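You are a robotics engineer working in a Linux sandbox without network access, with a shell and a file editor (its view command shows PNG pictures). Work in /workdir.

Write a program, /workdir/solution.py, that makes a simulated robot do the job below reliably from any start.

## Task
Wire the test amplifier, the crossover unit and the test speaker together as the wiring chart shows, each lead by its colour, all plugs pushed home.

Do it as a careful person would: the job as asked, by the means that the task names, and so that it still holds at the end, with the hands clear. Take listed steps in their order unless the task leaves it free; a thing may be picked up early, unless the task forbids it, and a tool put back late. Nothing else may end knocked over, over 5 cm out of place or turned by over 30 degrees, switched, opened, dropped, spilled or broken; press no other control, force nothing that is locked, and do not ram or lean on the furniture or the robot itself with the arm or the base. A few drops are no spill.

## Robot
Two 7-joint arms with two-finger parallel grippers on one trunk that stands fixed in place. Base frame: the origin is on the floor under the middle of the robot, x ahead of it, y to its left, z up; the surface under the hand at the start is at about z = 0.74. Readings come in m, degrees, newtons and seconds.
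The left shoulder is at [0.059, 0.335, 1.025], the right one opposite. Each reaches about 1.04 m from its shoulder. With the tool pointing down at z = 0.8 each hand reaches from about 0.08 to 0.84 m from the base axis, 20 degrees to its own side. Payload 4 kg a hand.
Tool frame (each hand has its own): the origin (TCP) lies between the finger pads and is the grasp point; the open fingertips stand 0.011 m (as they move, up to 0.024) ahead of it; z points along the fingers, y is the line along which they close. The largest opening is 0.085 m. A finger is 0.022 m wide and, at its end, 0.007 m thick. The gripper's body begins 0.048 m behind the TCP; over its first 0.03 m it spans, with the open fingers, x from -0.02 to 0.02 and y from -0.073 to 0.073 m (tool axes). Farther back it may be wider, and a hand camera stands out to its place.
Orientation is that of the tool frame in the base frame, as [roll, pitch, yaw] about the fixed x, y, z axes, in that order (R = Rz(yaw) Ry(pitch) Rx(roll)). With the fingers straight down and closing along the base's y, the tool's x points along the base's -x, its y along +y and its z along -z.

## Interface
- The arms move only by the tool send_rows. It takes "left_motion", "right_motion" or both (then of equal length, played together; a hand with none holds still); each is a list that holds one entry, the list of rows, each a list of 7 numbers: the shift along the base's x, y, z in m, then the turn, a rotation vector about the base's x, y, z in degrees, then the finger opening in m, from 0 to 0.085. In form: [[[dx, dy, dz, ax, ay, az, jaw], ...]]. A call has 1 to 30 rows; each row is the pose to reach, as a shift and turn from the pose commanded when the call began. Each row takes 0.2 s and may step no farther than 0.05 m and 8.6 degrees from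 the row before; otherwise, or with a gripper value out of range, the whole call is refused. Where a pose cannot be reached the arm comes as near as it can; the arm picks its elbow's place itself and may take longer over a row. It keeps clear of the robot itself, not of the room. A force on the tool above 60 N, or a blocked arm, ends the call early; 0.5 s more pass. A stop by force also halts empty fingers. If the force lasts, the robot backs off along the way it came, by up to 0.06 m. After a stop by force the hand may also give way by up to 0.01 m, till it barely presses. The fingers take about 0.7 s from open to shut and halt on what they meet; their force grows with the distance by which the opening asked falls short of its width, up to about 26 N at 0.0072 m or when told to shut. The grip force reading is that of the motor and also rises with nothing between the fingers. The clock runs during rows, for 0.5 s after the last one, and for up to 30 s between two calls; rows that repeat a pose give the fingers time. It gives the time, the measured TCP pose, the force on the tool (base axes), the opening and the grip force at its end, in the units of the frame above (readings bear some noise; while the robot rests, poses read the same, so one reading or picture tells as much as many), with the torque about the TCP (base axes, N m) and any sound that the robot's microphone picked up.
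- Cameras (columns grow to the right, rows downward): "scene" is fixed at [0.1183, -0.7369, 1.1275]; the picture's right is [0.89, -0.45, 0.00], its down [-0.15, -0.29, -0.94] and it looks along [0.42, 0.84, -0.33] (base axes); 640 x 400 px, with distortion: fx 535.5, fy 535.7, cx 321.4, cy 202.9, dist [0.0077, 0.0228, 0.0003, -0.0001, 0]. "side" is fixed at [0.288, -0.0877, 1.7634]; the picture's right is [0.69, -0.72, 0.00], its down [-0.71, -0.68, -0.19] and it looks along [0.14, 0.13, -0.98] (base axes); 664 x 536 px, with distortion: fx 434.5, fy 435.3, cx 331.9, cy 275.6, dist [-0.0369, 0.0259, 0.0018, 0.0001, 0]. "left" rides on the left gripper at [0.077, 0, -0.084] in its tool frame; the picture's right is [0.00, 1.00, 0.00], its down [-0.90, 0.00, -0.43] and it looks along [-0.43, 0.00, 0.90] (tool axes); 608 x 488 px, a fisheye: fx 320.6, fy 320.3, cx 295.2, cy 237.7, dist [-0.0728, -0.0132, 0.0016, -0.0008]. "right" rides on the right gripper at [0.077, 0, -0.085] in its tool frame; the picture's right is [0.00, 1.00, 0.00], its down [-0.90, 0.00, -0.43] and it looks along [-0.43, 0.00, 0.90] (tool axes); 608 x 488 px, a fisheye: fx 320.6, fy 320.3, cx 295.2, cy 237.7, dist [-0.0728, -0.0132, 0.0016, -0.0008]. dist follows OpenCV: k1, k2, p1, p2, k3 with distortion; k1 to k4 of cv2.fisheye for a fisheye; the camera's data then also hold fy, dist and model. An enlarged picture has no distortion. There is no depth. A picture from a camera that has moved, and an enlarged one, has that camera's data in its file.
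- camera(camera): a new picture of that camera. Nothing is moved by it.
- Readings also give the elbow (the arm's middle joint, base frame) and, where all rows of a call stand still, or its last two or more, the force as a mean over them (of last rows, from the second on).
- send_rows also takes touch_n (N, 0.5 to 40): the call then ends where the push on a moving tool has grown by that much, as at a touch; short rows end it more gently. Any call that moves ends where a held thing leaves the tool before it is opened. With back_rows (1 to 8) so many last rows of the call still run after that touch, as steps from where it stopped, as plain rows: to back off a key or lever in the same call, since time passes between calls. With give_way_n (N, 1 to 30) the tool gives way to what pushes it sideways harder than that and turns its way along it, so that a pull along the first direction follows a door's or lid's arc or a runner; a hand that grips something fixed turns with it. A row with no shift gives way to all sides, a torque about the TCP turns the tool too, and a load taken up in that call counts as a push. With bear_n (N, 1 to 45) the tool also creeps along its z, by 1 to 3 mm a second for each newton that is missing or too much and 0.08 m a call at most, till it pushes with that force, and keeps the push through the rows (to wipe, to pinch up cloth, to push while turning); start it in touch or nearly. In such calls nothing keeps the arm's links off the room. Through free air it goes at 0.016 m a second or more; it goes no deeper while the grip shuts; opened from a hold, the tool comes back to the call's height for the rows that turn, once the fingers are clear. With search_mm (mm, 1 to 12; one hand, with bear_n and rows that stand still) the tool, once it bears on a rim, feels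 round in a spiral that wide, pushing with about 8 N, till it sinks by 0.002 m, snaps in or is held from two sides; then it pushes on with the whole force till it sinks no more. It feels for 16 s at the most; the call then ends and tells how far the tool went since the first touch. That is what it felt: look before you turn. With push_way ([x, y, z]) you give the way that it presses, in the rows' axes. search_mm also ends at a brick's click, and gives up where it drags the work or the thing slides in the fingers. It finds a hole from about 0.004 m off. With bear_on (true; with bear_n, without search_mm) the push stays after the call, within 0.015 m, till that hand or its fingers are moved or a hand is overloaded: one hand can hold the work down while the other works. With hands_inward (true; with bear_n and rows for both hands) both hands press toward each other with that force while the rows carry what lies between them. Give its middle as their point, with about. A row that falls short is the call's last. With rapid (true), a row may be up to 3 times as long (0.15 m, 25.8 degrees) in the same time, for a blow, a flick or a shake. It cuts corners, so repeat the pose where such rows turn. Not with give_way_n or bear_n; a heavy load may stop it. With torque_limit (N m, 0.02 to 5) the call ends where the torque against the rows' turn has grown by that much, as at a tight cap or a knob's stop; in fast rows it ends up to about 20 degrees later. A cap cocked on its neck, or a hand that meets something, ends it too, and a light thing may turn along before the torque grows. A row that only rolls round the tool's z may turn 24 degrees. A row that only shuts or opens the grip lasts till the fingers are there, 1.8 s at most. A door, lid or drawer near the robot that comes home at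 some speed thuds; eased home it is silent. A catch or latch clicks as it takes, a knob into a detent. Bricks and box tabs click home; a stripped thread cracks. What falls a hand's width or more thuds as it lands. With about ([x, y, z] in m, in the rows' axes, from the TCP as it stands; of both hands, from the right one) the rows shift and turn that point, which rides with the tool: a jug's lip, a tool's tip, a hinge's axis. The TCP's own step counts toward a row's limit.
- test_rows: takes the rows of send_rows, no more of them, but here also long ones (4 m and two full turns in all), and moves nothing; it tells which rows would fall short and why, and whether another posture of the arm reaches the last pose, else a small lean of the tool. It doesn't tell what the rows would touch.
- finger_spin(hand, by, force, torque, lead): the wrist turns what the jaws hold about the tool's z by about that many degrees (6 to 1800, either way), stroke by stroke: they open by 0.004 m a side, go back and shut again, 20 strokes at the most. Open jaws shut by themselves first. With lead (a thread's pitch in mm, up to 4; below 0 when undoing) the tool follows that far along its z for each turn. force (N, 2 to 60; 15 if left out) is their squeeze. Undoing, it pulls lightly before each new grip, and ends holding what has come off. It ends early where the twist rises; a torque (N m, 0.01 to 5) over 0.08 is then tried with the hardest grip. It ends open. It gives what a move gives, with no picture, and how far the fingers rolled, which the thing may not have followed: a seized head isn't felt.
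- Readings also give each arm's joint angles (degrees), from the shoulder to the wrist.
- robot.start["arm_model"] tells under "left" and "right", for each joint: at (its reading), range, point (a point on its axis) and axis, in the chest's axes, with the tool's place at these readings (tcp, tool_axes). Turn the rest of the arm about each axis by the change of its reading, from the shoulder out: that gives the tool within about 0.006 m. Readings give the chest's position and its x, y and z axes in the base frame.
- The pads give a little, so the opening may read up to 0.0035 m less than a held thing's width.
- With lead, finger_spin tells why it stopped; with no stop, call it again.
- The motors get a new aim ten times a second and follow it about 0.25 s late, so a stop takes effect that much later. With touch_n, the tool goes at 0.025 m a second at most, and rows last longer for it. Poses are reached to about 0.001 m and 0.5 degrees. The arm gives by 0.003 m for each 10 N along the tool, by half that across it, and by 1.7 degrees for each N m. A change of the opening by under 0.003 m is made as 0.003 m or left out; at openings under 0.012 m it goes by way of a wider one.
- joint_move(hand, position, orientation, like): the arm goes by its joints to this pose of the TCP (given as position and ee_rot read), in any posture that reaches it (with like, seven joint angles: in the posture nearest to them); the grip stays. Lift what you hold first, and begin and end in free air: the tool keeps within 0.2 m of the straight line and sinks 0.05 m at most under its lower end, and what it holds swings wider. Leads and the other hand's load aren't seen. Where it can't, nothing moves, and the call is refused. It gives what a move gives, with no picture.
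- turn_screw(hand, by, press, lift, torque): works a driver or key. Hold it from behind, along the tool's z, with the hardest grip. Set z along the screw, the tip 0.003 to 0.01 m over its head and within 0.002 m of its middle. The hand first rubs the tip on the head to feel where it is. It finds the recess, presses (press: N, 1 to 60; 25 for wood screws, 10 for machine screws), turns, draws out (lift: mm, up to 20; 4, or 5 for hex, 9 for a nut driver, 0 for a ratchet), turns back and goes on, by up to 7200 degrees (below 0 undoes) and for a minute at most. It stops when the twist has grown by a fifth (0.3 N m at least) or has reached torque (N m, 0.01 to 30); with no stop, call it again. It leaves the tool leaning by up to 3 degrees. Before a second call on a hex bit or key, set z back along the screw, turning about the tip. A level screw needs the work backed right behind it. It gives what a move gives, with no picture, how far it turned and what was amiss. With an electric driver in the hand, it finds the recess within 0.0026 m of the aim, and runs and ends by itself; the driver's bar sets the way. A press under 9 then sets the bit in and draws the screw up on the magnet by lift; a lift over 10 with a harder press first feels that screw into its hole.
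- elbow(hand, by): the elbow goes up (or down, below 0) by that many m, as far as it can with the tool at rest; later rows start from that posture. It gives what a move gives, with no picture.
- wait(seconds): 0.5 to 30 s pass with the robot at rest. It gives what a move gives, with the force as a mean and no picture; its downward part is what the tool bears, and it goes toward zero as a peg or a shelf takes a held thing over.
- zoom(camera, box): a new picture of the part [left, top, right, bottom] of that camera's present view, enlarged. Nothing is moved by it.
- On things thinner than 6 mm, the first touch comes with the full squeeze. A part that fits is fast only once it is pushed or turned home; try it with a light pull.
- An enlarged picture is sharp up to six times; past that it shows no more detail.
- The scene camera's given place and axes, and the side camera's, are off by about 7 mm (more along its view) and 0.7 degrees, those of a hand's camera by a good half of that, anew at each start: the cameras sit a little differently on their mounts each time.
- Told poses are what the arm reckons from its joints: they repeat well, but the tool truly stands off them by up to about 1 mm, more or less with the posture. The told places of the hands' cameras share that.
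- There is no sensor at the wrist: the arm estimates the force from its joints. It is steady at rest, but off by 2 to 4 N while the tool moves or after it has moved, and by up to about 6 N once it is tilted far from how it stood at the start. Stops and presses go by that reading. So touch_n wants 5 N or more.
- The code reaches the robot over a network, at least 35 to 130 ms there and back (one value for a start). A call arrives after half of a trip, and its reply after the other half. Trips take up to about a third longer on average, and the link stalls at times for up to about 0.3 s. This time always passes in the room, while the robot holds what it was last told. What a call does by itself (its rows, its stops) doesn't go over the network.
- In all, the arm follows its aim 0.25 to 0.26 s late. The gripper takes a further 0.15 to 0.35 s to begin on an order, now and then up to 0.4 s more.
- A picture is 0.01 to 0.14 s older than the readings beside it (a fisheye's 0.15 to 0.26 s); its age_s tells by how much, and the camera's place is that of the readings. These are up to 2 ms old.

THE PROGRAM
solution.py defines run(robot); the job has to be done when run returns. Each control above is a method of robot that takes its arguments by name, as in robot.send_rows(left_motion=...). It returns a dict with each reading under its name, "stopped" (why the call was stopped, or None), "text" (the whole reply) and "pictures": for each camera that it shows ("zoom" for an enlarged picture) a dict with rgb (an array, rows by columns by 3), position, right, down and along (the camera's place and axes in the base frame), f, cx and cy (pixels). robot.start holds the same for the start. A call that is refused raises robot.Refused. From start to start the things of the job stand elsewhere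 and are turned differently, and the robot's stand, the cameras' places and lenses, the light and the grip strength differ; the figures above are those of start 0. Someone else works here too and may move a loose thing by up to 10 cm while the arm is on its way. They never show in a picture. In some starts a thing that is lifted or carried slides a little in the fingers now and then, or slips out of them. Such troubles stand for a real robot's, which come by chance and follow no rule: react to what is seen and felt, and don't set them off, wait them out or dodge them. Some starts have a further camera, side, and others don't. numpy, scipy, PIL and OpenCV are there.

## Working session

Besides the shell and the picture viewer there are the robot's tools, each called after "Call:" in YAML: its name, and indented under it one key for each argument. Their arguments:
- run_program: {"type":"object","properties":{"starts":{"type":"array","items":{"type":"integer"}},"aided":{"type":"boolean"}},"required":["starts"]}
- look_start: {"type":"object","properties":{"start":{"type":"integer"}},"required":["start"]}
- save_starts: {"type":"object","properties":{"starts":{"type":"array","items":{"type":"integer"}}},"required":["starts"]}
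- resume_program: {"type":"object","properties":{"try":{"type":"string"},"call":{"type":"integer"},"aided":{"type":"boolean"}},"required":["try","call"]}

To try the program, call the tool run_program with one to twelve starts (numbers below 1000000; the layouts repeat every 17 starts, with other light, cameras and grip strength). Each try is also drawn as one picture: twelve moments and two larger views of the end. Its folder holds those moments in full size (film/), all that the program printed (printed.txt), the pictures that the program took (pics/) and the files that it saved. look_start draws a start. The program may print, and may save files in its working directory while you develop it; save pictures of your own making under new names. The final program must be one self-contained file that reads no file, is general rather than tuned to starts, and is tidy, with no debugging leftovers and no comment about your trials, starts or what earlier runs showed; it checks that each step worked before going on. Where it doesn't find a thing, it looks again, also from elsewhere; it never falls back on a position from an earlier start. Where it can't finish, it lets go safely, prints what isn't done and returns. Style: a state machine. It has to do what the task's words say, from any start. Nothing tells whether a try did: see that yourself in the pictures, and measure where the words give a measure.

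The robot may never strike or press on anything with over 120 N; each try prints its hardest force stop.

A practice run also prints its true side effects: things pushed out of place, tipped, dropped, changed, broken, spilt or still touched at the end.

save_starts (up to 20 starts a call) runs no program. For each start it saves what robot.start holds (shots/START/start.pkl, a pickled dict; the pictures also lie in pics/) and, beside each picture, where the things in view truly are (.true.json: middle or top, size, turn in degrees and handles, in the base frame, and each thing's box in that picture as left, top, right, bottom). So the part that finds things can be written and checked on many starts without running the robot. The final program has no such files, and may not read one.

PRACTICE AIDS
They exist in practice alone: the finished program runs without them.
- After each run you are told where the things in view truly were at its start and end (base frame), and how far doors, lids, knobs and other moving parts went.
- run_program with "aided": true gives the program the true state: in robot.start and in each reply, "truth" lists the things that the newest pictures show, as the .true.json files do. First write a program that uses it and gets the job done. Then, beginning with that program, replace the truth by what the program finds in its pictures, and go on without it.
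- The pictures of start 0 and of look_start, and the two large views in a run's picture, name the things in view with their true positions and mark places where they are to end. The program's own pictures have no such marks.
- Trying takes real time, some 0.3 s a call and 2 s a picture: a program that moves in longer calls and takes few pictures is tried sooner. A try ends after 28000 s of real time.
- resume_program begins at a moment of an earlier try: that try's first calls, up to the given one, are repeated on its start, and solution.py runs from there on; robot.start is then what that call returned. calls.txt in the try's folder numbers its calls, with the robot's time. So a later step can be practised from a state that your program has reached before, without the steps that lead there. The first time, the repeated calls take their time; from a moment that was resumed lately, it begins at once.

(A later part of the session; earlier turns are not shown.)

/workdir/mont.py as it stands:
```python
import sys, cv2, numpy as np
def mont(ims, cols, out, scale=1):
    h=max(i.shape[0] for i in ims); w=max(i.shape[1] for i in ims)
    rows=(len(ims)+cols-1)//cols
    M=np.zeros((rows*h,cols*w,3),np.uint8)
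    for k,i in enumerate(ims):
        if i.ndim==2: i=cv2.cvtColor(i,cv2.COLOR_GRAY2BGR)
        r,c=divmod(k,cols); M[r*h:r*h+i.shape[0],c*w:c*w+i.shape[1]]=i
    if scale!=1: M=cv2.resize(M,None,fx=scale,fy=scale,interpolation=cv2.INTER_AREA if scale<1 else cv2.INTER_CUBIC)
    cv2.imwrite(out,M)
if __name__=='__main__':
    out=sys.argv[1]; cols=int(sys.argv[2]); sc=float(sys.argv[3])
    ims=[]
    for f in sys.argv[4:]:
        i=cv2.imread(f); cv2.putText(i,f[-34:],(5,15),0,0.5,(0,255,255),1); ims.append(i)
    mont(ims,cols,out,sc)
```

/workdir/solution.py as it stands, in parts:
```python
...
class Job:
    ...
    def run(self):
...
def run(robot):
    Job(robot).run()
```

View /workdir/view/final_a.png

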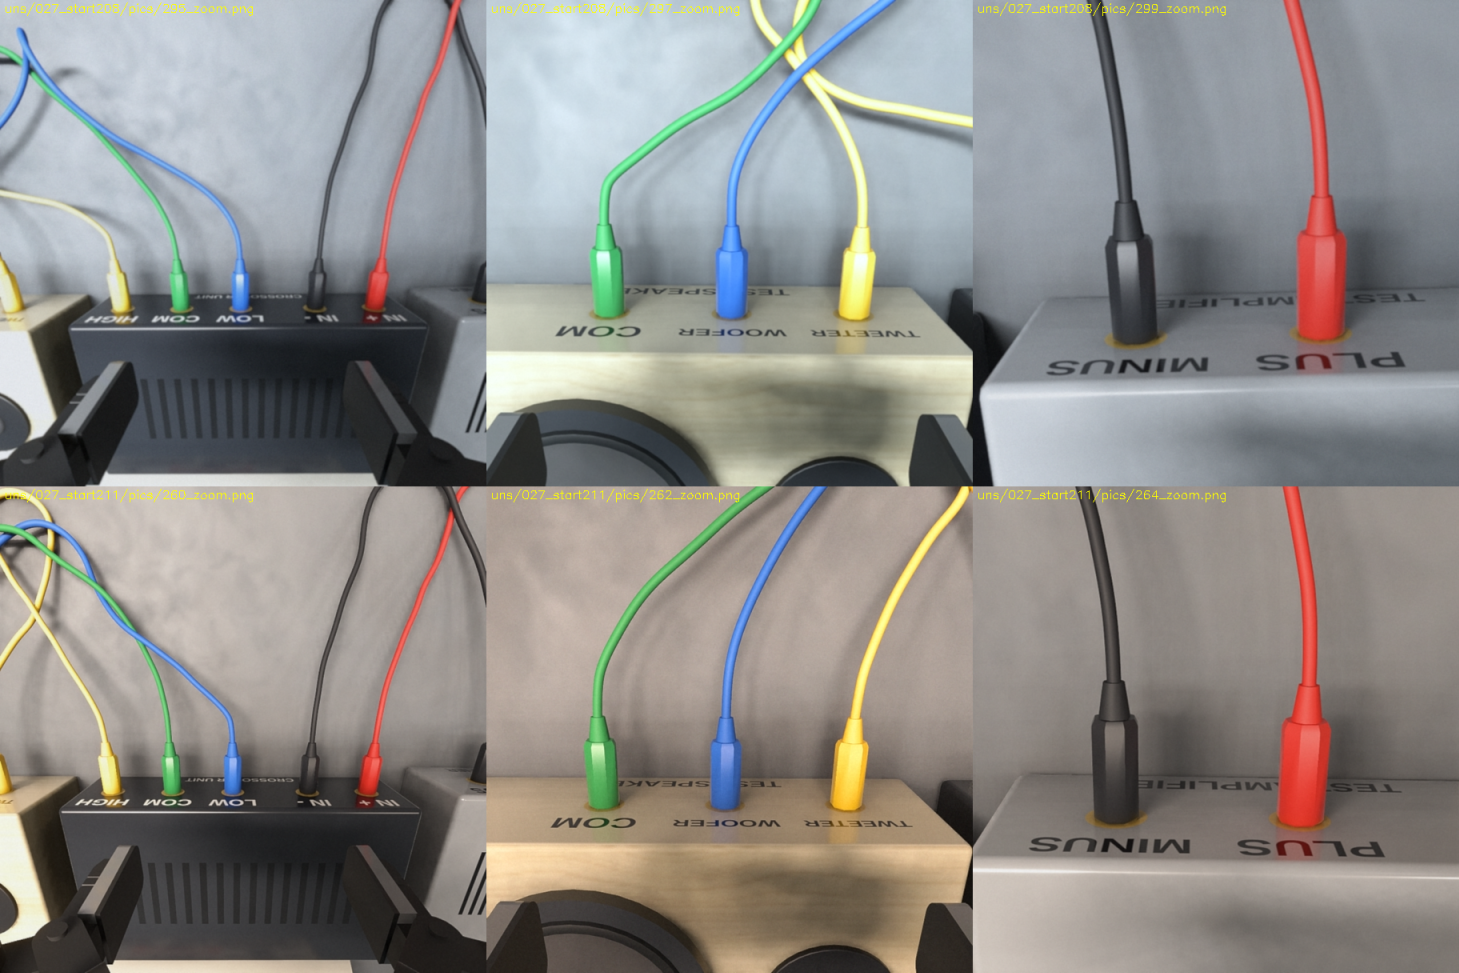

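Call:
run_program:
  starts: [212,213,214,215,216,1001,2002,3003,4004,5005,6006,7007]

```text
start 212: the program ran to its end; ended at 449 s after 243 calls; force stops 0; side effects: none; picture: runs/028_start212/film.png
truly, at the start (base frame, m): black lead middle [0.477, 0.045, 0.743]; black plug middle [0.575, 0.126, 0.747], turned -62.0 degrees; black plug middle [0.598, 0.084, 0.747], turned -62.0 degrees; red lead middle [0.439, 0.272, 0.743]; red plug middle [0.561, 0.237, 0.747], turned -117.0 degrees; red plug middle [0.54, 0.194, 0.747], turned -117.0 degrees; blue lead middle [0.427, -0.341, 0.743]; blue plug middle [0.548, -0.305, 0.747], turned -84.0 degrees; blue plug middle [0.553, -0.352, 0.747], turned -84.0 degrees; green lead middle [0.484, -0.039, 0.744]; green plug middle [0.604, 0.002, 0.747], turned -80.0 degrees; green plug middle [0.611, -0.045, 0.747], turned -85.0 degrees; yellow lead middle [0.421, -0.079, 0.744]; yellow plug middle [0.545, -0.107, 0.747], turned -110.0 degrees; yellow plug middle [0.527, -0.146, 0.747], turned -112.0 degrees; test speaker middle [0.712, -0.306, 0.786], turned -92.0 degrees
truly, at the end (base frame, m): black lead middle [0.529, 0.084, 0.762]; black plug middle [0.648, 0.153, 0.782], turned -90.0 degrees; black plug middle [0.649, 0.019, 0.782], turned -90.0 degrees; red lead middle [0.53, 0.14, 0.761]; red plug middle [0.648, 0.207, 0.782], turned -90.0 degrees; red plug middle [0.649, 0.067, 0.782], turned -90.0 degrees; blue lead middle [0.537, -0.168, 0.772]; blue plug middle [0.649, -0.041, 0.782], turned -90.0 degrees; blue plug middle [0.627, -0.283, 0.782], turned -92.0 degrees; green lead middle [0.537, -0.201, 0.769]; green plug middle [0.649, -0.089, 0.782], turned -90.0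 degrees; green plug middle [0.625, -0.338, 0.782], turned -93.0 degrees; yellow lead middle [0.541, -0.222, 0.766]; yellow plug middle [0.649, -0.137, 0.782], turned -90.0 degrees; yellow plug middle [0.629, -0.228, 0.782], turned -92.0 degrees; spike box middle [0.465, 0.51, 0.748], turned -6.0 degrees
Green lead, speaker COM: the plug has to be drawn into the open.
Red lead, crossover IN+: the plug has to be drawn into the open.
All ten plugs are home.

start 213: the program ran to its end; ended at 421 s after 216 calls; force stops 0; side effects: none; picture: runs/028_start213/film.png
truly, at the start (base frame, m): black lead middle [0.36, 0.166, 0.743]; black plug middle [0.486, 0.154, 0.747], turned -107.0 degrees; black plug middle [0.472, 0.108, 0.747], turned -107.0 degrees; red lead middle [0.416, 0.343, 0.743]; red plug middle [0.539, 0.31, 0.747], turned -116.0 degrees; red plug middle [0.518, 0.267, 0.747], turned -116.0 degrees; blue lead middle [0.429, -0.34, 0.743]; blue plug middle [0.535, -0.27, 0.747], turned -68.0 degrees; blue plug middle [0.553, -0.314, 0.747], turned -68.0 degrees; green lead middle [0.364, 0.038, 0.743]; green plug middle [0.493, 0.039, 0.747], turned -97.0 degrees; green plug middle [0.48, 0.002, 0.747], turned -97.0 degrees; yellow lead middle [0.38, -0.046, 0.743]; yellow plug middle [0.493, -0.096, 0.747], turned -123.0 degrees; yellow plug middle [0.47, -0.138, 0.747], turned -129.0 degrees; test amplifier middle [0.685, 0.245, 0.777], turned -90.0 degrees
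truly, at the end (base frame, m): black lead middle [0.479, 0.137, 0.762]; black plug middle [0.599, 0.203, 0.782], turned -90.0 degrees; black plug middle [0.599, 0.069, 0.782], turned -90.0 degrees; red lead middle [0.48, 0.185, 0.762]; red plug middle [0.599, 0.257, 0.782], turned -90.0 degrees; red plug middle [0.599, 0.117, 0.782], turned -90.0 degrees; blue lead middle [0.492, -0.11, 0.762]; blue plug middle [0.599, 0.009, 0.782], turned -90.0 degrees; blue plug middle [0.599, -0.23, 0.782], turned -90.0 degrees; green lead middle [0.492, -0.161, 0.77]; green plug middle [0.599, -0.039, 0.782], turned -90.0 degrees; green plug middle [0.599, -0.285, 0.782], turned -90.0 degrees; yellow lead middle [0.477, -0.13, 0.764]; yellow plug middle [0.599, -0.087, 0.782], turned -90.0 degrees; yellow plug middle [0.599, -0.175, 0.782], turned -90.0 degrees; black thumb nut middle [0.35, -0.48, 0.748], turned 90.0 degrees
All ten plugs are home.

start 214: the program ran to its end; ended at 487 s after 254 calls; force stops 0; side effects: none; picture: runs/028_start214/film.png
truly, at the start (base frame, m): black lead middle [0.393, 0.235, 0.743]; black plug middle [0.519, 0.246, 0.747], turned -97.0 degrees; black plug middle [0.513, 0.198, 0.747], turned -97.0 degrees; red lead middle [0.388, 0.306, 0.743]; red plug middle [0.507, 0.345, 0.747], turned -81.0 degrees; red plug middle [0.515, 0.298, 0.747], turned -81.0 degrees; blue lead middle [0.402, -0.125, 0.743]; blue plug middle [0.522, -0.161, 0.747], turned -121.0 degrees; blue plug middle [0.503, -0.204, 0.747], turned -118.0 degrees; green lead middle [0.401, 0.063, 0.743]; green plug middle [0.513, 0.124, 0.747], turned -73.0 degrees; green plug middle [0.527, 0.078, 0.747], turned -73.0 degrees; yellow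 lead middle [0.434, -0.033, 0.743]; yellow plug middle [0.559, -0.023, 0.747], turned -96.0 degrees; yellow plug middle [0.555, -0.07, 0.747], turned -99.0 degrees; test amplifier middle [0.685, 0.345, 0.777], turned -90.0 degrees
truly, at the end (base frame, m): black lead middle [0.48, 0.24, 0.761]; black plug middle [0.599, 0.303, 0.782], turned -90.0 degrees; black plug middle [0.599, 0.169, 0.782], turned -90.0 degrees; red lead middle [0.48, 0.286, 0.762]; red plug middle [0.599, 0.357, 0.782], turned -90.0 degrees; red plug middle [0.599, 0.217, 0.782], turned -90.0 degrees; blue lead middle [0.492, -0.01, 0.765]; blue plug middle [0.599, 0.109, 0.782], turned -90.0 degrees; blue plug middle [0.599, -0.13, 0.782], turned -90.0 degrees; green lead middle [0.493, -0.062, 0.764]; green plug middle [0.599, 0.061, 0.782], turned -90.0 degrees; green plug middle [0.599, -0.185, 0.782], turned -90.0 degrees; yellow lead middle [0.478, -0.029, 0.758]; yellow plug middle [0.599, 0.013, 0.782], turned -90.0 degrees; yellow plug middle [0.599, -0.075, 0.782], turned -90.0 degrees; black thumb nut middle [0.35, -0.38, 0.748], turned 90.0 degrees
Blue lead, crossover LOW: the plug has to be drawn into the open.
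Blue lead, crossover LOW: the plug has to be drawn into the open.
All ten plugs are home.

start 215: the program ran to its end; ended at 593 s after 314 calls; force stops 0; side effects: none; picture: runs/028_start215/film.png
truly, at the start (base frame, m): black lead middle [0.49, 0.206, 0.746]; black plug middle [0.617, 0.231, 0.747], turned -86.0 degrees; black plug middle [0.608, 0.212, 0.747], turned -79.0 degrees; red lead middle [0.447, 0.361, 0.743]; red plug middle [0.574, 0.354, 0.747], turned -104.0 degrees; red plug middle [0.562, 0.307, 0.747], turned -104.0 degrees; blue lead middle [0.438, -0.127, 0.743]; blue plug middle [0.556, -0.081, 0.747], turned -80.0 degrees; blue plug middle [0.565, -0.128, 0.747], turned -80.0 degrees; green lead middle [0.502, 0.177, 0.744]; green plug middle [0.622, 0.138, 0.747], turned -120.0 degrees; green plug middle [0.601, 0.098, 0.747], turned -119.0 degrees; yellow lead middle [0.465, 0.008, 0.743]; yellow plug middle [0.59, 0.024, 0.747], turned -93.0 degrees; yellow plug middle [0.587, -0.023, 0.747], turned -93.0 degrees; test amplifier middle [0.762, 0.344, 0.777], turned -90.0 degrees
truly, at the end (base frame, m): black lead middle [0.588, 0.184, 0.763]; black plug middle [0.675, 0.301, 0.782], turned -89.0 degrees; black plug middle [0.699, 0.169, 0.782], turned -90.0 degrees; red lead middle [0.569, 0.278, 0.762]; red plug middle [0.675, 0.355, 0.782], turned -90.0 degrees; red plug middle [0.699, 0.217, 0.782], turned -90.0 degrees; blue lead middle [0.623, -0.007, 0.776]; blue plug middle [0.699, 0.109, 0.782], turned -90.0 degrees; blue plug middle [0.699, -0.13, 0.782], turned -90.0 degrees; green lead middle [0.594, -0.054, 0.763]; green plug middle [0.699, 0.061, 0.782], turned -90.0 degrees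; green plug middle [0.699, -0.185, 0.782], turned -90.0 degrees; yellow lead middle [0.578, -0.033, 0.759]; yellow plug middle [0.699, 0.013, 0.782], turned -90.0 degrees; yellow plug middle [0.699, -0.075, 0.782], turned -90.0 degrees; black thumb nut middle [0.45, -0.38, 0.748], turned 90.0 degrees
Black lead, crossover IN-: the plug has to be drawn into the open.
Black lead, crossover IN-: the plug has to be drawn into the open.
Green lead, crossover COM: the hand did not get to the socket.
Green lead, crossover COM: the fingers did not close on the plug.
Green lead, crossover COM: the plug needs another push.
All ten plugs are home.

start 216: the program ran to its end; ended at 395 s after 211 calls; force stops 0; side effects: none; picture: runs/028_start216/film.png
truly, at the start (base frame, m): black lead middle [0.493, 0.234, 0.745]; black plug middle [0.61, 0.246, 0.748], turned 104.0 degrees; black plug middle [0.612, 0.196, 0.747], turned 69.0 degrees; red lead middle [0.529, 0.407, 0.743]; red plug middle [0.655, 0.394, 0.747], turned -107.0 degrees; red plug middle [0.641, 0.348, 0.747], turned -107.0 degrees; blue lead middle [0.498, -0.195, 0.743]; blue plug middle [0.62, -0.184, 0.747], turned -100.0 degrees; blue plug middle [0.624, -0.232, 0.747], turned -95.0 degrees; green lead middle [0.483, 0.136, 0.743]; green plug middle [0.608, 0.117, 0.747], turned -110.0 degrees; green plug middle [0.593, 0.071, 0.747], turned -107.0 degrees; yellow lead middle [0.499, -0.091, 0.745]; yellow plug middle [0.617, -0.074, 0.748], turned 104.0 degrees; yellow plug middle [0.62, -0.119, 0.747], turned 74.0 degrees
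truly, at the end (base frame, m): black lead middle [0.579, 0.194, 0.765]; black plug middle [0.699, 0.253, 0.782], turned 90.0 degrees; black plug middle [0.674, 0.121, 0.782], turned 91.0 degrees; red lead middle [0.567, 0.245, 0.762]; red plug middle [0.699, 0.307, 0.782], turned -90.0 degrees; red plug middle [0.673, 0.169, 0.782], turned -89.0 degrees; blue lead middle [0.584, -0.073, 0.768]; blue plug middle [0.675, 0.061, 0.782], turned -89.0 degrees; blue plug middle [0.698, -0.181, 0.782], turned -90.0 degrees; green lead middle [0.582, -0.112, 0.766]; green plug middle [0.676, 0.013, 0.782], turned -89.0 degrees; green plug middle [0.698, -0.236, 0.782], turned -90.0 degrees; yellow lead middle [0.575, -0.09, 0.764]; yellow plug middle [0.677, -0.035, 0.782], turned 91.0 degrees; yellow plug middle [0.697, -0.126, 0.782], turned 91.0 degrees; black thumb nut middle [0.45, -0.43, 0.748], turned 90.0 degrees
All ten plugs are home.

start 1001: the program ran to its end; ended at 446 s after 236 calls; force stops 0; side effects: none; picture: runs/028_start1001/film.png
truly, at the start (base frame, m): black lead middle [0.477, 0.254, 0.743]; black plug middle [0.596, 0.296, 0.747], turned -82.0 degrees; black plug middle [0.603, 0.248, 0.747], turned -82.0 degrees; red lead middle [0.453, 0.347, 0.743]; red plug middle [0.556, 0.42, 0.747], turned -66.0 degrees; red plug middle [0.576, 0.376, 0.747], turned -66.0 degrees; blue lead middle [0.442, -0.069, 0.745]; blue plug middle [0.562, -0.123, 0.747], turned -122.0 degrees; blue plug middle [0.522, -0.162, 0.747], turned -122.0 degrees; green lead middle [0.473, 0.055, 0.743]; green plug middle [0.587, 0.111, 0.747], turned -75.0 degrees; green plug middle [0.599, 0.064, 0.747], turned -75.0 degrees; yellow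 lead middle [0.443, -0.105, 0.744]; yellow plug middle [0.532, -0.016, 0.747], turned -59.0 degrees; yellow plug middle [0.559, -0.056, 0.747], turned -54.0 degrees; test amplifier middle [0.735, 0.345, 0.777], turned -90.0 degrees
truly, at the end (base frame, m): black lead middle [0.529, 0.235, 0.762]; black plug middle [0.649, 0.303, 0.782], turned -90.0 degrees; black plug middle [0.649, 0.168, 0.782], turned -90.0 degrees; red lead middle [0.529, 0.285, 0.762]; red plug middle [0.649, 0.357, 0.782], turned -90.0 degrees; red plug middle [0.648, 0.216, 0.782], turned -90.0 degrees; blue lead middle [0.542, -0.026, 0.765]; blue plug middle [0.649, 0.108, 0.782], turned -90.0 degrees; blue plug middle [0.639, -0.13, 0.782], turned -97.0 degrees; green lead middle [0.534, -0.053, 0.766]; green plug middle [0.649, 0.06, 0.782], turned -89.0 degrees; green plug middle [0.632, -0.184, 0.782], turned -97.0 degrees; yellow lead middle [0.527, -0.035, 0.758]; yellow plug middle [0.649, 0.012, 0.782], turned -89.0 degrees; yellow plug middle [0.645, -0.075, 0.782], turned -97.0 degrees; black thumb nut middle [0.4, -0.38, 0.748], turned 90.0 degrees
Yellow lead, crossover HIGH: the plug has to be drawn into the open.
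All ten plugs are home.

start 2002: the program ran to its end; ended at 398 s after 215 calls; force stops 0; side effects: none; picture: runs/028_start2002/film.png
truly, at the start (base frame, m): black lead middle [0.36, 0.164, 0.743]; black plug middle [0.482, 0.196, 0.747], turned -87.0 degrees; black plug middle [0.485, 0.148, 0.747], turned -87.0 degrees; red lead middle [0.303, 0.26, 0.743]; red plug middle [0.423, 0.301, 0.747], turned -82.0 degrees; red plug middle [0.43, 0.253, 0.747], turned -82.0 degrees; blue lead middle [0.294, -0.224, 0.743]; blue plug middle [0.42, -0.232, 0.747], turned -104.0 degrees; blue plug middle [0.409, -0.278, 0.747], turned -104.0 degrees; green lead middle [0.336, 0.005, 0.743]; green plug middle [0.447, 0.067, 0.747], turned -72.0 degrees; green plug middle [0.462, 0.021, 0.747], turned -72.0 degrees; yellow lead middle [0.36, -0.146, 0.743]; yellow plug middle [0.473, -0.088, 0.747], turned -74.0 degrees; yellow plug middle [0.486, -0.134, 0.747], turned -74.0 degrees; test speaker middle [0.62, -0.257, 0.786], turned -87.0 degrees
truly, at the end (base frame, m): black lead middle [0.422, 0.132, 0.762]; black plug middle [0.547, 0.2, 0.782], turned -85.0 degrees; black plug middle [0.536, 0.064, 0.782], turned -90.0 degrees; red lead middle [0.42, 0.181, 0.762]; red plug middle [0.542, 0.254, 0.782], turned -85.0 degrees; red plug middle [0.536, 0.112, 0.782], turned -90.0 degrees; blue lead middle [0.433, -0.128, 0.766]; blue plug middle [0.537, 0.004, 0.782], turned -89.0 degrees; blue plug middle [0.533, -0.241, 0.782], turned -87.0 degrees; green lead middle [0.432, -0.167, 0.765]; green plug middle [0.537, -0.044, 0.782], turned -89.0 degrees; green plug middle [0.535, -0.296, 0.782], turned -87.0 degrees; yellow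 lead middle [0.413, -0.141, 0.758]; yellow plug middle [0.537, -0.092, 0.782], turned -90.0 degrees; yellow plug middle [0.53, -0.186, 0.782], turned -87.0 degrees; test speaker middle [0.62, -0.257, 0.786], turned -87.0 degrees
All ten plugs are home.

start 3003: the program ran to its end; ended at 477 s after 243 calls; force stops 0; side effects: none; picture: runs/028_start3003/film.png
truly, at the start (base frame, m): black lead middle [0.49, 0.206, 0.746]; black plug middle [0.617, 0.231, 0.747], turned -86.0 degrees; black plug middle [0.608, 0.212, 0.747], turned -79.0 degrees; red lead middle [0.447, 0.361, 0.743]; red plug middle [0.574, 0.353, 0.747], turned -104.0 degrees; red plug middle [0.562, 0.307, 0.747], turned -104.0 degrees; blue lead middle [0.438, -0.127, 0.743]; blue plug middle [0.556, -0.081, 0.747], turned -80.0 degrees; blue plug middle [0.565, -0.128, 0.747], turned -80.0 degrees; green lead middle [0.502, 0.177, 0.744]; green plug middle [0.622, 0.138, 0.747], turned -120.0 degrees; green plug middle [0.601, 0.098, 0.747], turned -119.0 degrees; yellow lead middle [0.465, 0.008, 0.743]; yellow plug middle [0.59, 0.024, 0.747], turned -93.0 degrees; yellow plug middle [0.587, -0.024, 0.747], turned -93.0 degrees; test speaker middle [0.785, -0.15, 0.786], turned -90.0 degrees
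truly, at the end (base frame, m): black lead middle [0.646, 0.156, 0.779]; black plug middle [0.675, 0.301, 0.782], turned -89.0 degrees; black plug middle [0.699, 0.168, 0.782], turned -90.0 degrees; red lead middle [0.568, 0.276, 0.762]; red plug middle [0.675, 0.355, 0.782], turned -90.0 degrees; red plug middle [0.699, 0.217, 0.782], turned -90.0 degrees; blue lead middle [0.591, -0.013, 0.765]; blue plug middle [0.699, 0.108, 0.782], turned -90.0 degrees; blue plug middle [0.698, -0.13, 0.782], turned -90.0 degrees; green lead middle [0.592, -0.056, 0.766]; green plug middle [0.698, 0.061, 0.782], turned -90.0 degrees; green plug middle [0.699, -0.185, 0.782], turned -90.0 degrees; yellow lead middle [0.578, -0.037, 0.76]; yellow plug middle [0.699, 0.012, 0.782], turned -90.0 degrees; yellow plug middle [0.699, -0.075, 0.782], turned -90.0 degrees; black thumb nut middle [0.45, -0.38, 0.748], turned 90.0 degrees
Black lead, crossover IN-: the plug has to be drawn into the open.
All ten plugs are home.

start 4004: the program ran to its end; ended at 407 s after 214 calls; force stops 0; side effects: none; picture: runs/028_start4004/film.png
truly, at the start (base frame, m): black lead middle [0.36, 0.166, 0.743]; black plug middle [0.486, 0.154, 0.747], turned -107.0 degrees; black plug middle [0.472, 0.108, 0.747], turned -107.0 degrees; red lead middle [0.416, 0.343, 0.743]; red plug middle [0.539, 0.31, 0.747], turned -116.0 degrees; red plug middle [0.518, 0.267, 0.747], turned -116.0 degrees; blue lead middle [0.429, -0.34, 0.743]; blue plug middle [0.535, -0.27, 0.747], turned -68.0 degrees; blue plug middle [0.553, -0.314, 0.747], turned -68.0 degrees; green lead middle [0.364, 0.038, 0.743]; green plug middle [0.493, 0.039, 0.747], turned -97.0 degrees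; green plug middle [0.48, 0.002, 0.747], turned -97.0 degrees; yellow lead middle [0.38, -0.046, 0.743]; yellow plug middle [0.493, -0.096, 0.747], turned -123.0 degrees; yellow plug middle [0.47, -0.138, 0.747], turned -129.0 degrees; test amplifier middle [0.685, 0.245, 0.777], turned -90.0 degrees
truly, at the end (base frame, m): black lead middle [0.479, 0.138, 0.761]; black plug middle [0.599, 0.203, 0.782], turned -90.0 degrees; black plug middle [0.599, 0.069, 0.782], turned -90.0 degrees; red lead middle [0.479, 0.186, 0.762]; red plug middle [0.599, 0.257, 0.782], turned -90.0 degrees; red plug middle [0.599, 0.117, 0.782], turned -90.0 degrees; blue lead middle [0.492, -0.112, 0.762]; blue plug middle [0.599, 0.009, 0.782], turned -90.0 degrees; blue plug middle [0.598, -0.23, 0.782], turned -90.0 degrees; green lead middle [0.491, -0.153, 0.777]; green plug middle [0.599, -0.039, 0.782], turned -90.0 degrees; green plug middle [0.598, -0.285, 0.782], turned -90.0 degrees; yellow lead middle [0.488, -0.12, 0.783]; yellow plug middle [0.598, -0.087, 0.782], turned -90.0 degrees; yellow plug middle [0.598, -0.175, 0.782], turned -90.0 degrees; black thumb nut middle [0.35, -0.48, 0.748], turned 90.0 degrees
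All ten plugs are home.

start 5005: the program ran to its end; ended at 435 s after 231 calls; force stops 0; side effects: none; picture: runs/028_start5005/film.png
truly, at the start (base frame, m): black lead middle [0.422, 0.148, 0.743]; black plug middle [0.548, 0.131, 0.747], turned -109.0 degrees; black plug middle [0.532, 0.086, 0.747], turned -109.0 degrees; red lead middle [0.423, 0.281, 0.743]; red plug middle [0.547, 0.257, 0.747], turned -112.0 degrees; red plug middle [0.529, 0.212, 0.747], turned -112.0 degrees; blue lead middle [0.422, -0.204, 0.743]; blue plug middle [0.548, -0.192, 0.747], turned -95.0 degrees; blue plug middle [0.544, -0.239, 0.747], turned -95.0 degrees; green lead middle [0.429, -0.045, 0.743]; green plug middle [0.536, 0.018, 0.747], turned -71.0 degrees; green plug middle [0.554, -0.019, 0.747], turned -72.0 degrees; yellow lead middle [0.388, -0.139, 0.745]; yellow plug middle [0.509, -0.11, 0.747], turned 106.0 degrees; yellow plug middle [0.505, -0.16, 0.748], turned 72.0 degrees; test amplifier middle [0.676, 0.247, 0.777], turned -91.0 degrees
truly, at the end (base frame, m): black lead middle [0.475, 0.134, 0.762]; black plug middle [0.589, 0.206, 0.782], turned -91.0 degrees; black plug middle [0.599, 0.069, 0.782], turned -90.0 degrees; red lead middle [0.475, 0.188, 0.761]; red plug middle [0.59, 0.26, 0.782], turned -91.0 degrees; red plug middle [0.599, 0.117, 0.782], turned -90.0 degrees; blue lead middle [0.494, -0.119, 0.766]; blue plug middle [0.599, 0.009, 0.782], turned -90.0 degrees; blue plug middle [0.599, -0.23, 0.782], turned -90.0 degrees; green lead middle [0.493, -0.154, 0.767]; green plug middle [0.599, -0.039, 0.782], turned -90.0 degrees; green plug middle [0.599, -0.285, 0.782], turned -90.0 degrees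; yellow lead middle [0.486, -0.133, 0.762]; yellow plug middle [0.599, -0.087, 0.782], turned 90.0 degrees; yellow plug middle [0.599, -0.175, 0.782], turned 90.0 degrees; black thumb nut middle [0.35, -0.48, 0.748], turned 90.0 degrees
Red lead, crossover IN+: the plug has to be drawn into the open.
All ten plugs are home.

start 6006: the program ran to its end; ended at 410 s after 213 calls; force stops 0; side effects: none; picture: runs/028_start6006/film.png
truly, at the start (base frame, m): black lead middle [0.416, 0.001, 0.744]; black plug middle [0.531, 0.071, 0.747], turned -68.0 degrees; black plug middle [0.533, 0.019, 0.747], turned -65.0 degrees; red lead middle [0.37, 0.221, 0.743]; red plug middle [0.497, 0.217, 0.747], turned -103.0 degrees; red plug middle [0.487, 0.17, 0.747], turned -103.0 degrees; blue lead middle [0.425, -0.439, 0.743]; blue plug middle [0.537, -0.381, 0.747], turned -74.0 degrees; blue plug middle [0.551, -0.427, 0.747], turned -74.0 degrees; green lead middle [0.386, -0.067, 0.744]; green plug middle [0.496, -0.03, 0.747], turned -88.0 degrees; green plug middle [0.521, -0.07, 0.747], turned -85.0 degrees; yellow lead middle [0.43, -0.177, 0.743]; yellow plug middle [0.548, -0.132, 0.747], turned -81.0 degrees; yellow plug middle [0.556, -0.18, 0.747], turned -81.0 degrees; test amplifier middle [0.665, 0.147, 0.777], turned -85.0 degrees
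truly, at the end (base frame, m): black lead middle [0.472, 0.024, 0.762]; black plug middle [0.583, 0.098, 0.782], turned -85.0 degrees; black plug middle [0.599, -0.031, 0.782], turned -90.0 degrees; red lead middle [0.47, 0.073, 0.763]; red plug middle [0.578, 0.152, 0.782], turned -85.0 degrees; red plug middle [0.599, 0.017, 0.782], turned -90.0 degrees; blue lead middle [0.489, -0.206, 0.762]; blue plug middle [0.599, -0.091, 0.782], turned -90.0 degrees; blue plug middle [0.594, -0.326, 0.782], turned -93.0 degrees; green lead middle [0.488, -0.257, 0.766]; green plug middle [0.599, -0.139, 0.782], turned -90.0 degrees; green plug middle [0.591, -0.381, 0.782], turned -93.0 degrees; yellow lead middle [0.476, -0.229, 0.761]; yellow plug middle [0.599, -0.187, 0.782], turned -90.0 degrees; yellow plug middle [0.596, -0.272, 0.782], turned -93.0 degrees; spike box middle [0.415, 0.46, 0.748], turned -6.0 degrees
All ten plugs are home.

start 7007: the program ran to its end; ended at 438 s after 227 calls; force stops 0; side effects: none; picture: runs/028_start7007/film.png
truly, at the start (base frame, m): black lead middle [0.426, 0.058, 0.744]; black plug middle [0.54, 0.092, 0.747], turned -89.0 degrees; black plug middle [0.558, 0.049, 0.747], turned -87.0 degrees; red lead middle [0.346, 0.195, 0.743]; red plug middle [0.473, 0.202, 0.747], turned -98.0 degrees; red plug middle [0.466, 0.155, 0.747], turned -98.0 degrees; blue lead middle [0.392, -0.291, 0.743]; blue plug middle [0.515, -0.261, 0.747], turned -87.0 degrees; blue plug middle [0.517, -0.309, 0.747], turned -87.0 degrees; green lead middle [0.392, 0.014, 0.744]; green plug middle [0.509, -0.038, 0.747], turned -125.0 degrees; green plug middle [0.48, -0.076, 0.747], turned -124.0 degrees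; yellow lead middle [0.393, -0.218, 0.743]; yellow plug middle [0.511, -0.171, 0.747], turned -79.0 degrees; yellow plug middle [0.52, -0.219, 0.747], turned -79.0 degrees; test amplifier middle [0.678, 0.2, 0.777], turned -91.0 degrees
truly, at the end (base frame, m): black lead middle [0.505, 0.036, 0.764]; black plug middle [0.591, 0.159, 0.782], turned -91.0 degrees; black plug middle [0.598, 0.019, 0.782], turned -89.0 degrees; red lead middle [0.477, 0.137, 0.761]; red plug middle [0.592, 0.213, 0.782], turned -91.0 degrees; red plug middle [0.599, 0.067, 0.782], turned -90.0 degrees; blue lead middle [0.497, -0.179, 0.765]; blue plug middle [0.599, -0.041, 0.782], turned -90.0 degrees; blue plug middle [0.599, -0.28, 0.782], turned -90.0 degrees; green lead middle [0.518, -0.172, 0.771]; green plug middle [0.599, -0.089, 0.782], turned -90.0 degrees; green plug middle [0.599, -0.334, 0.782], turned -91.0 degrees; yellow lead middle [0.477, -0.184, 0.76]; yellow plug middle [0.598, -0.137, 0.782], turned -90.0 degrees; yellow plug middle [0.599, -0.225, 0.782], turned -90.0 degrees; test speaker middle [0.685, -0.3, 0.786], turned -90.0 degrees
Green lead, speaker COM: the plug has to be drawn into the open.
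All ten plugs are home.
```

```bash
cd /workdir && python3 - <<'EOF'
import glob, subprocess
for name, starts in (('b',[212,213,214,215,216,1001]),('c',[2002,3003,4004,5005,6006,7007])):
    cols=[sorted(glob.glob(f'runs/028_start{s}/pics/*_zoom.png'))[-3:] for s in starts]
    files=[c[k] for k in range(3) for c in cols]
    subprocess.run(['python3','mont.py',f'view/final_{name}.png','6','0.5']+files)
EOF
cmp solution.py runs/028_start215/solution.py && echo same
```

```text
same
```

View /workdir/view/final_b.png

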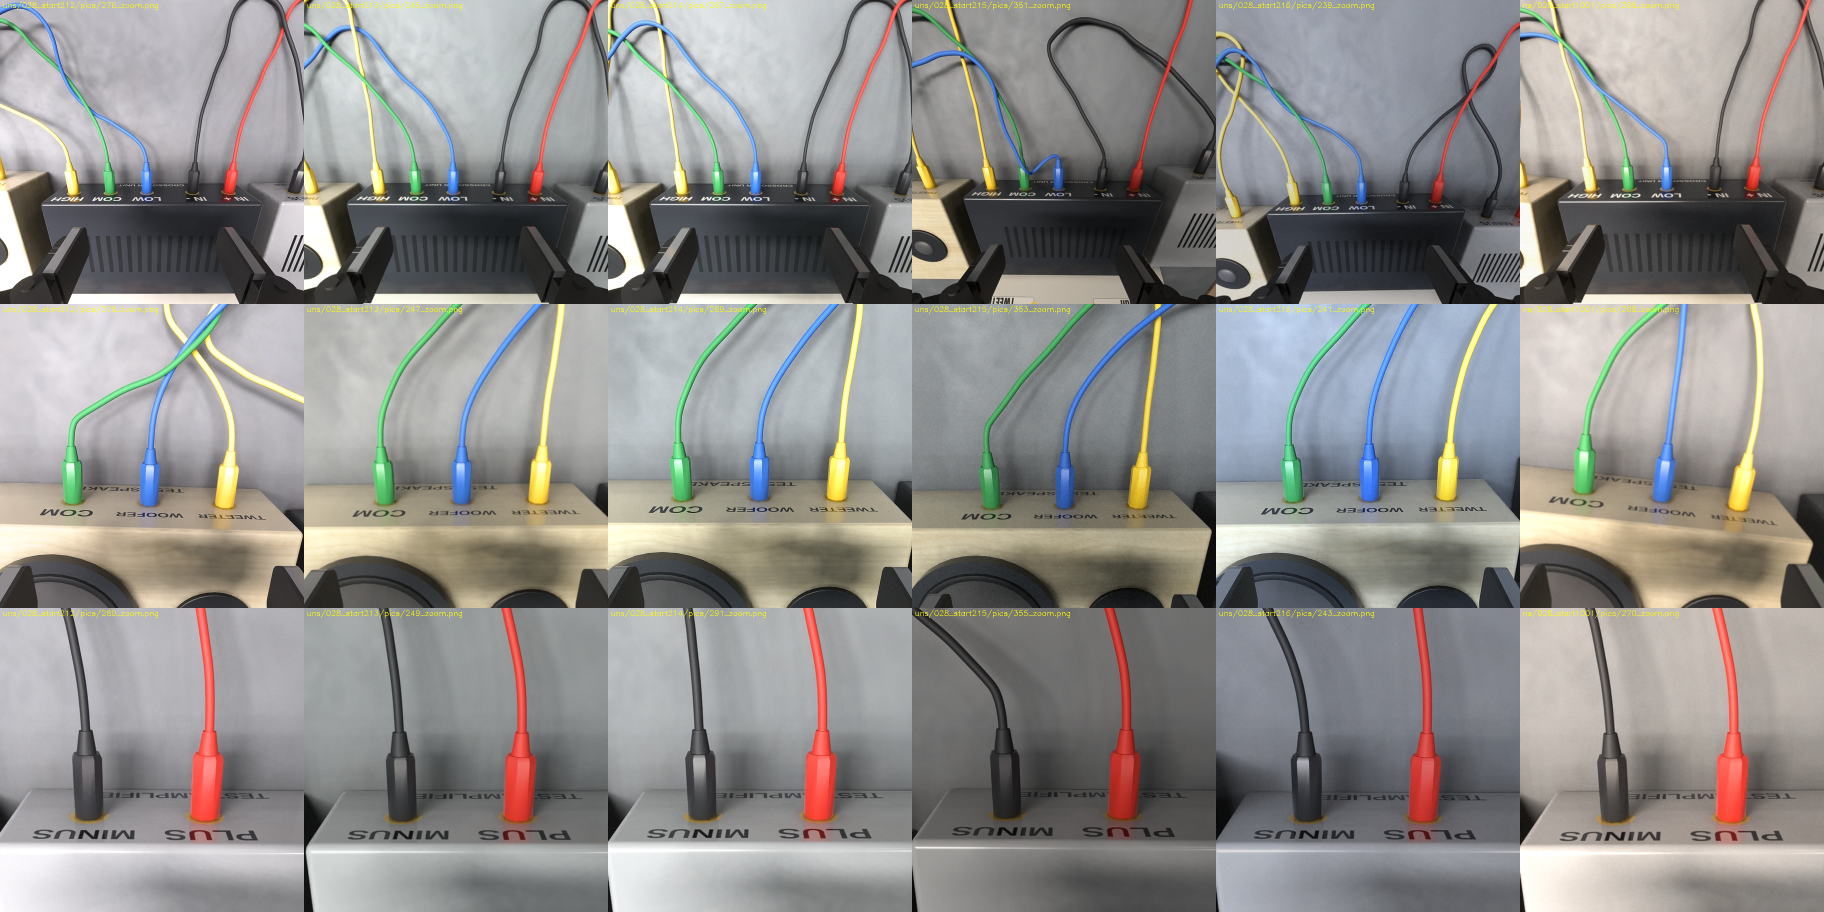

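View /workdir/view/final_c.png

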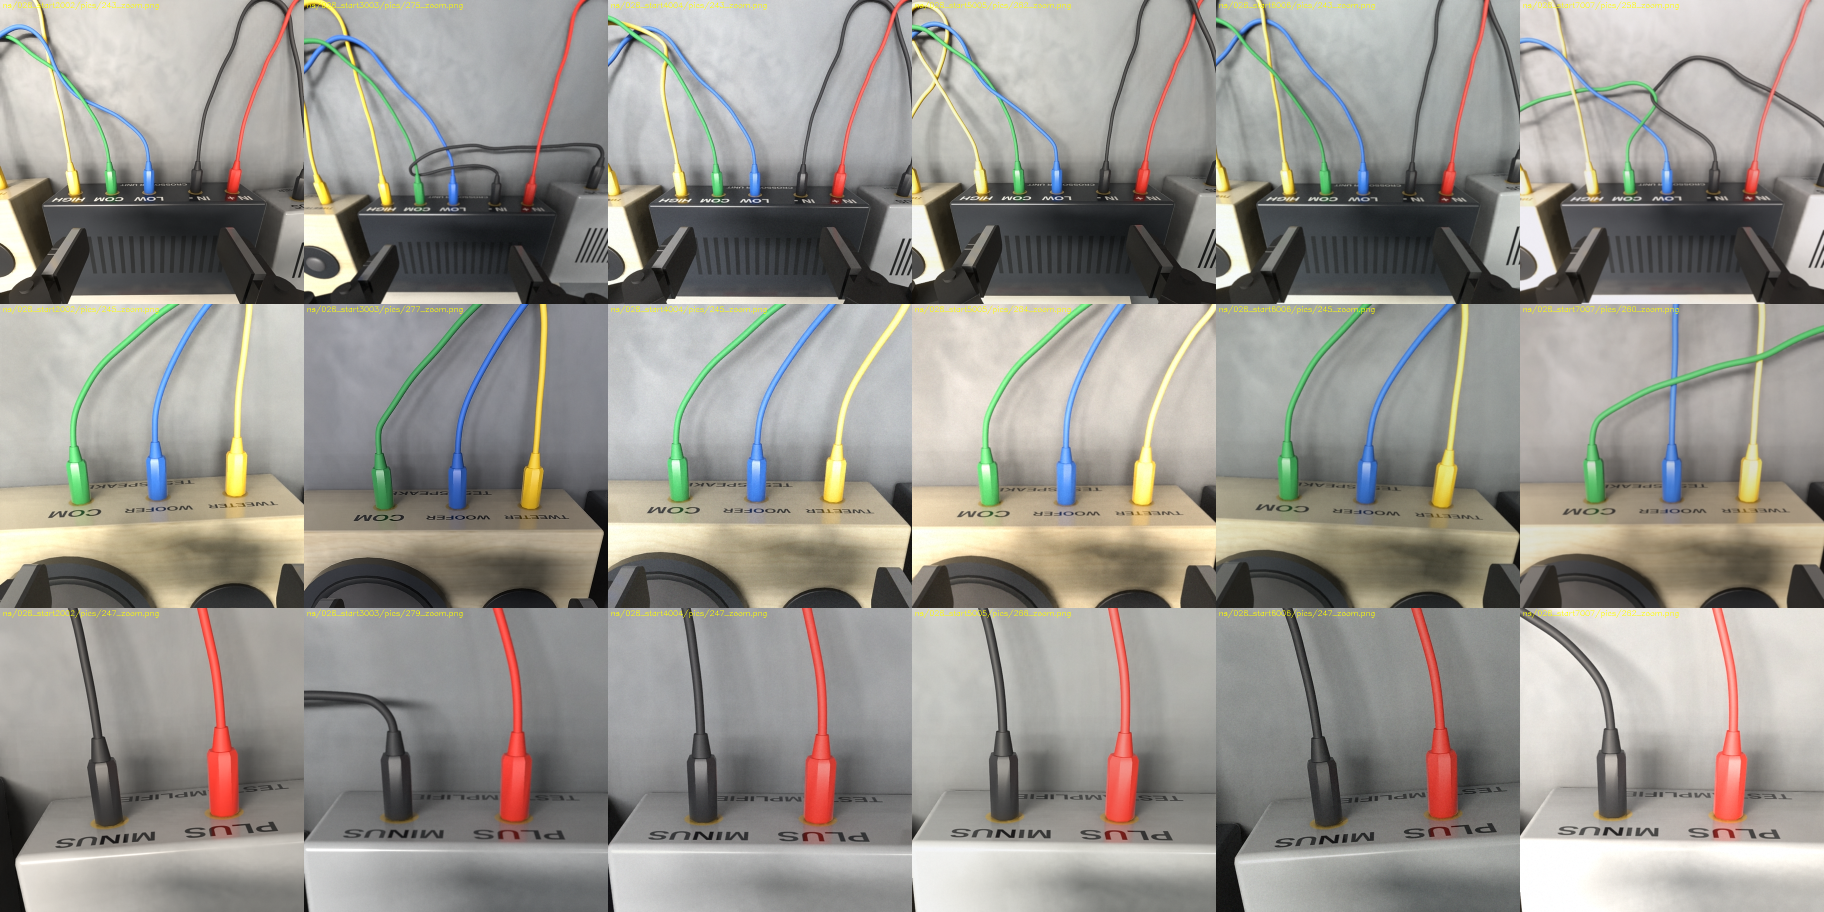

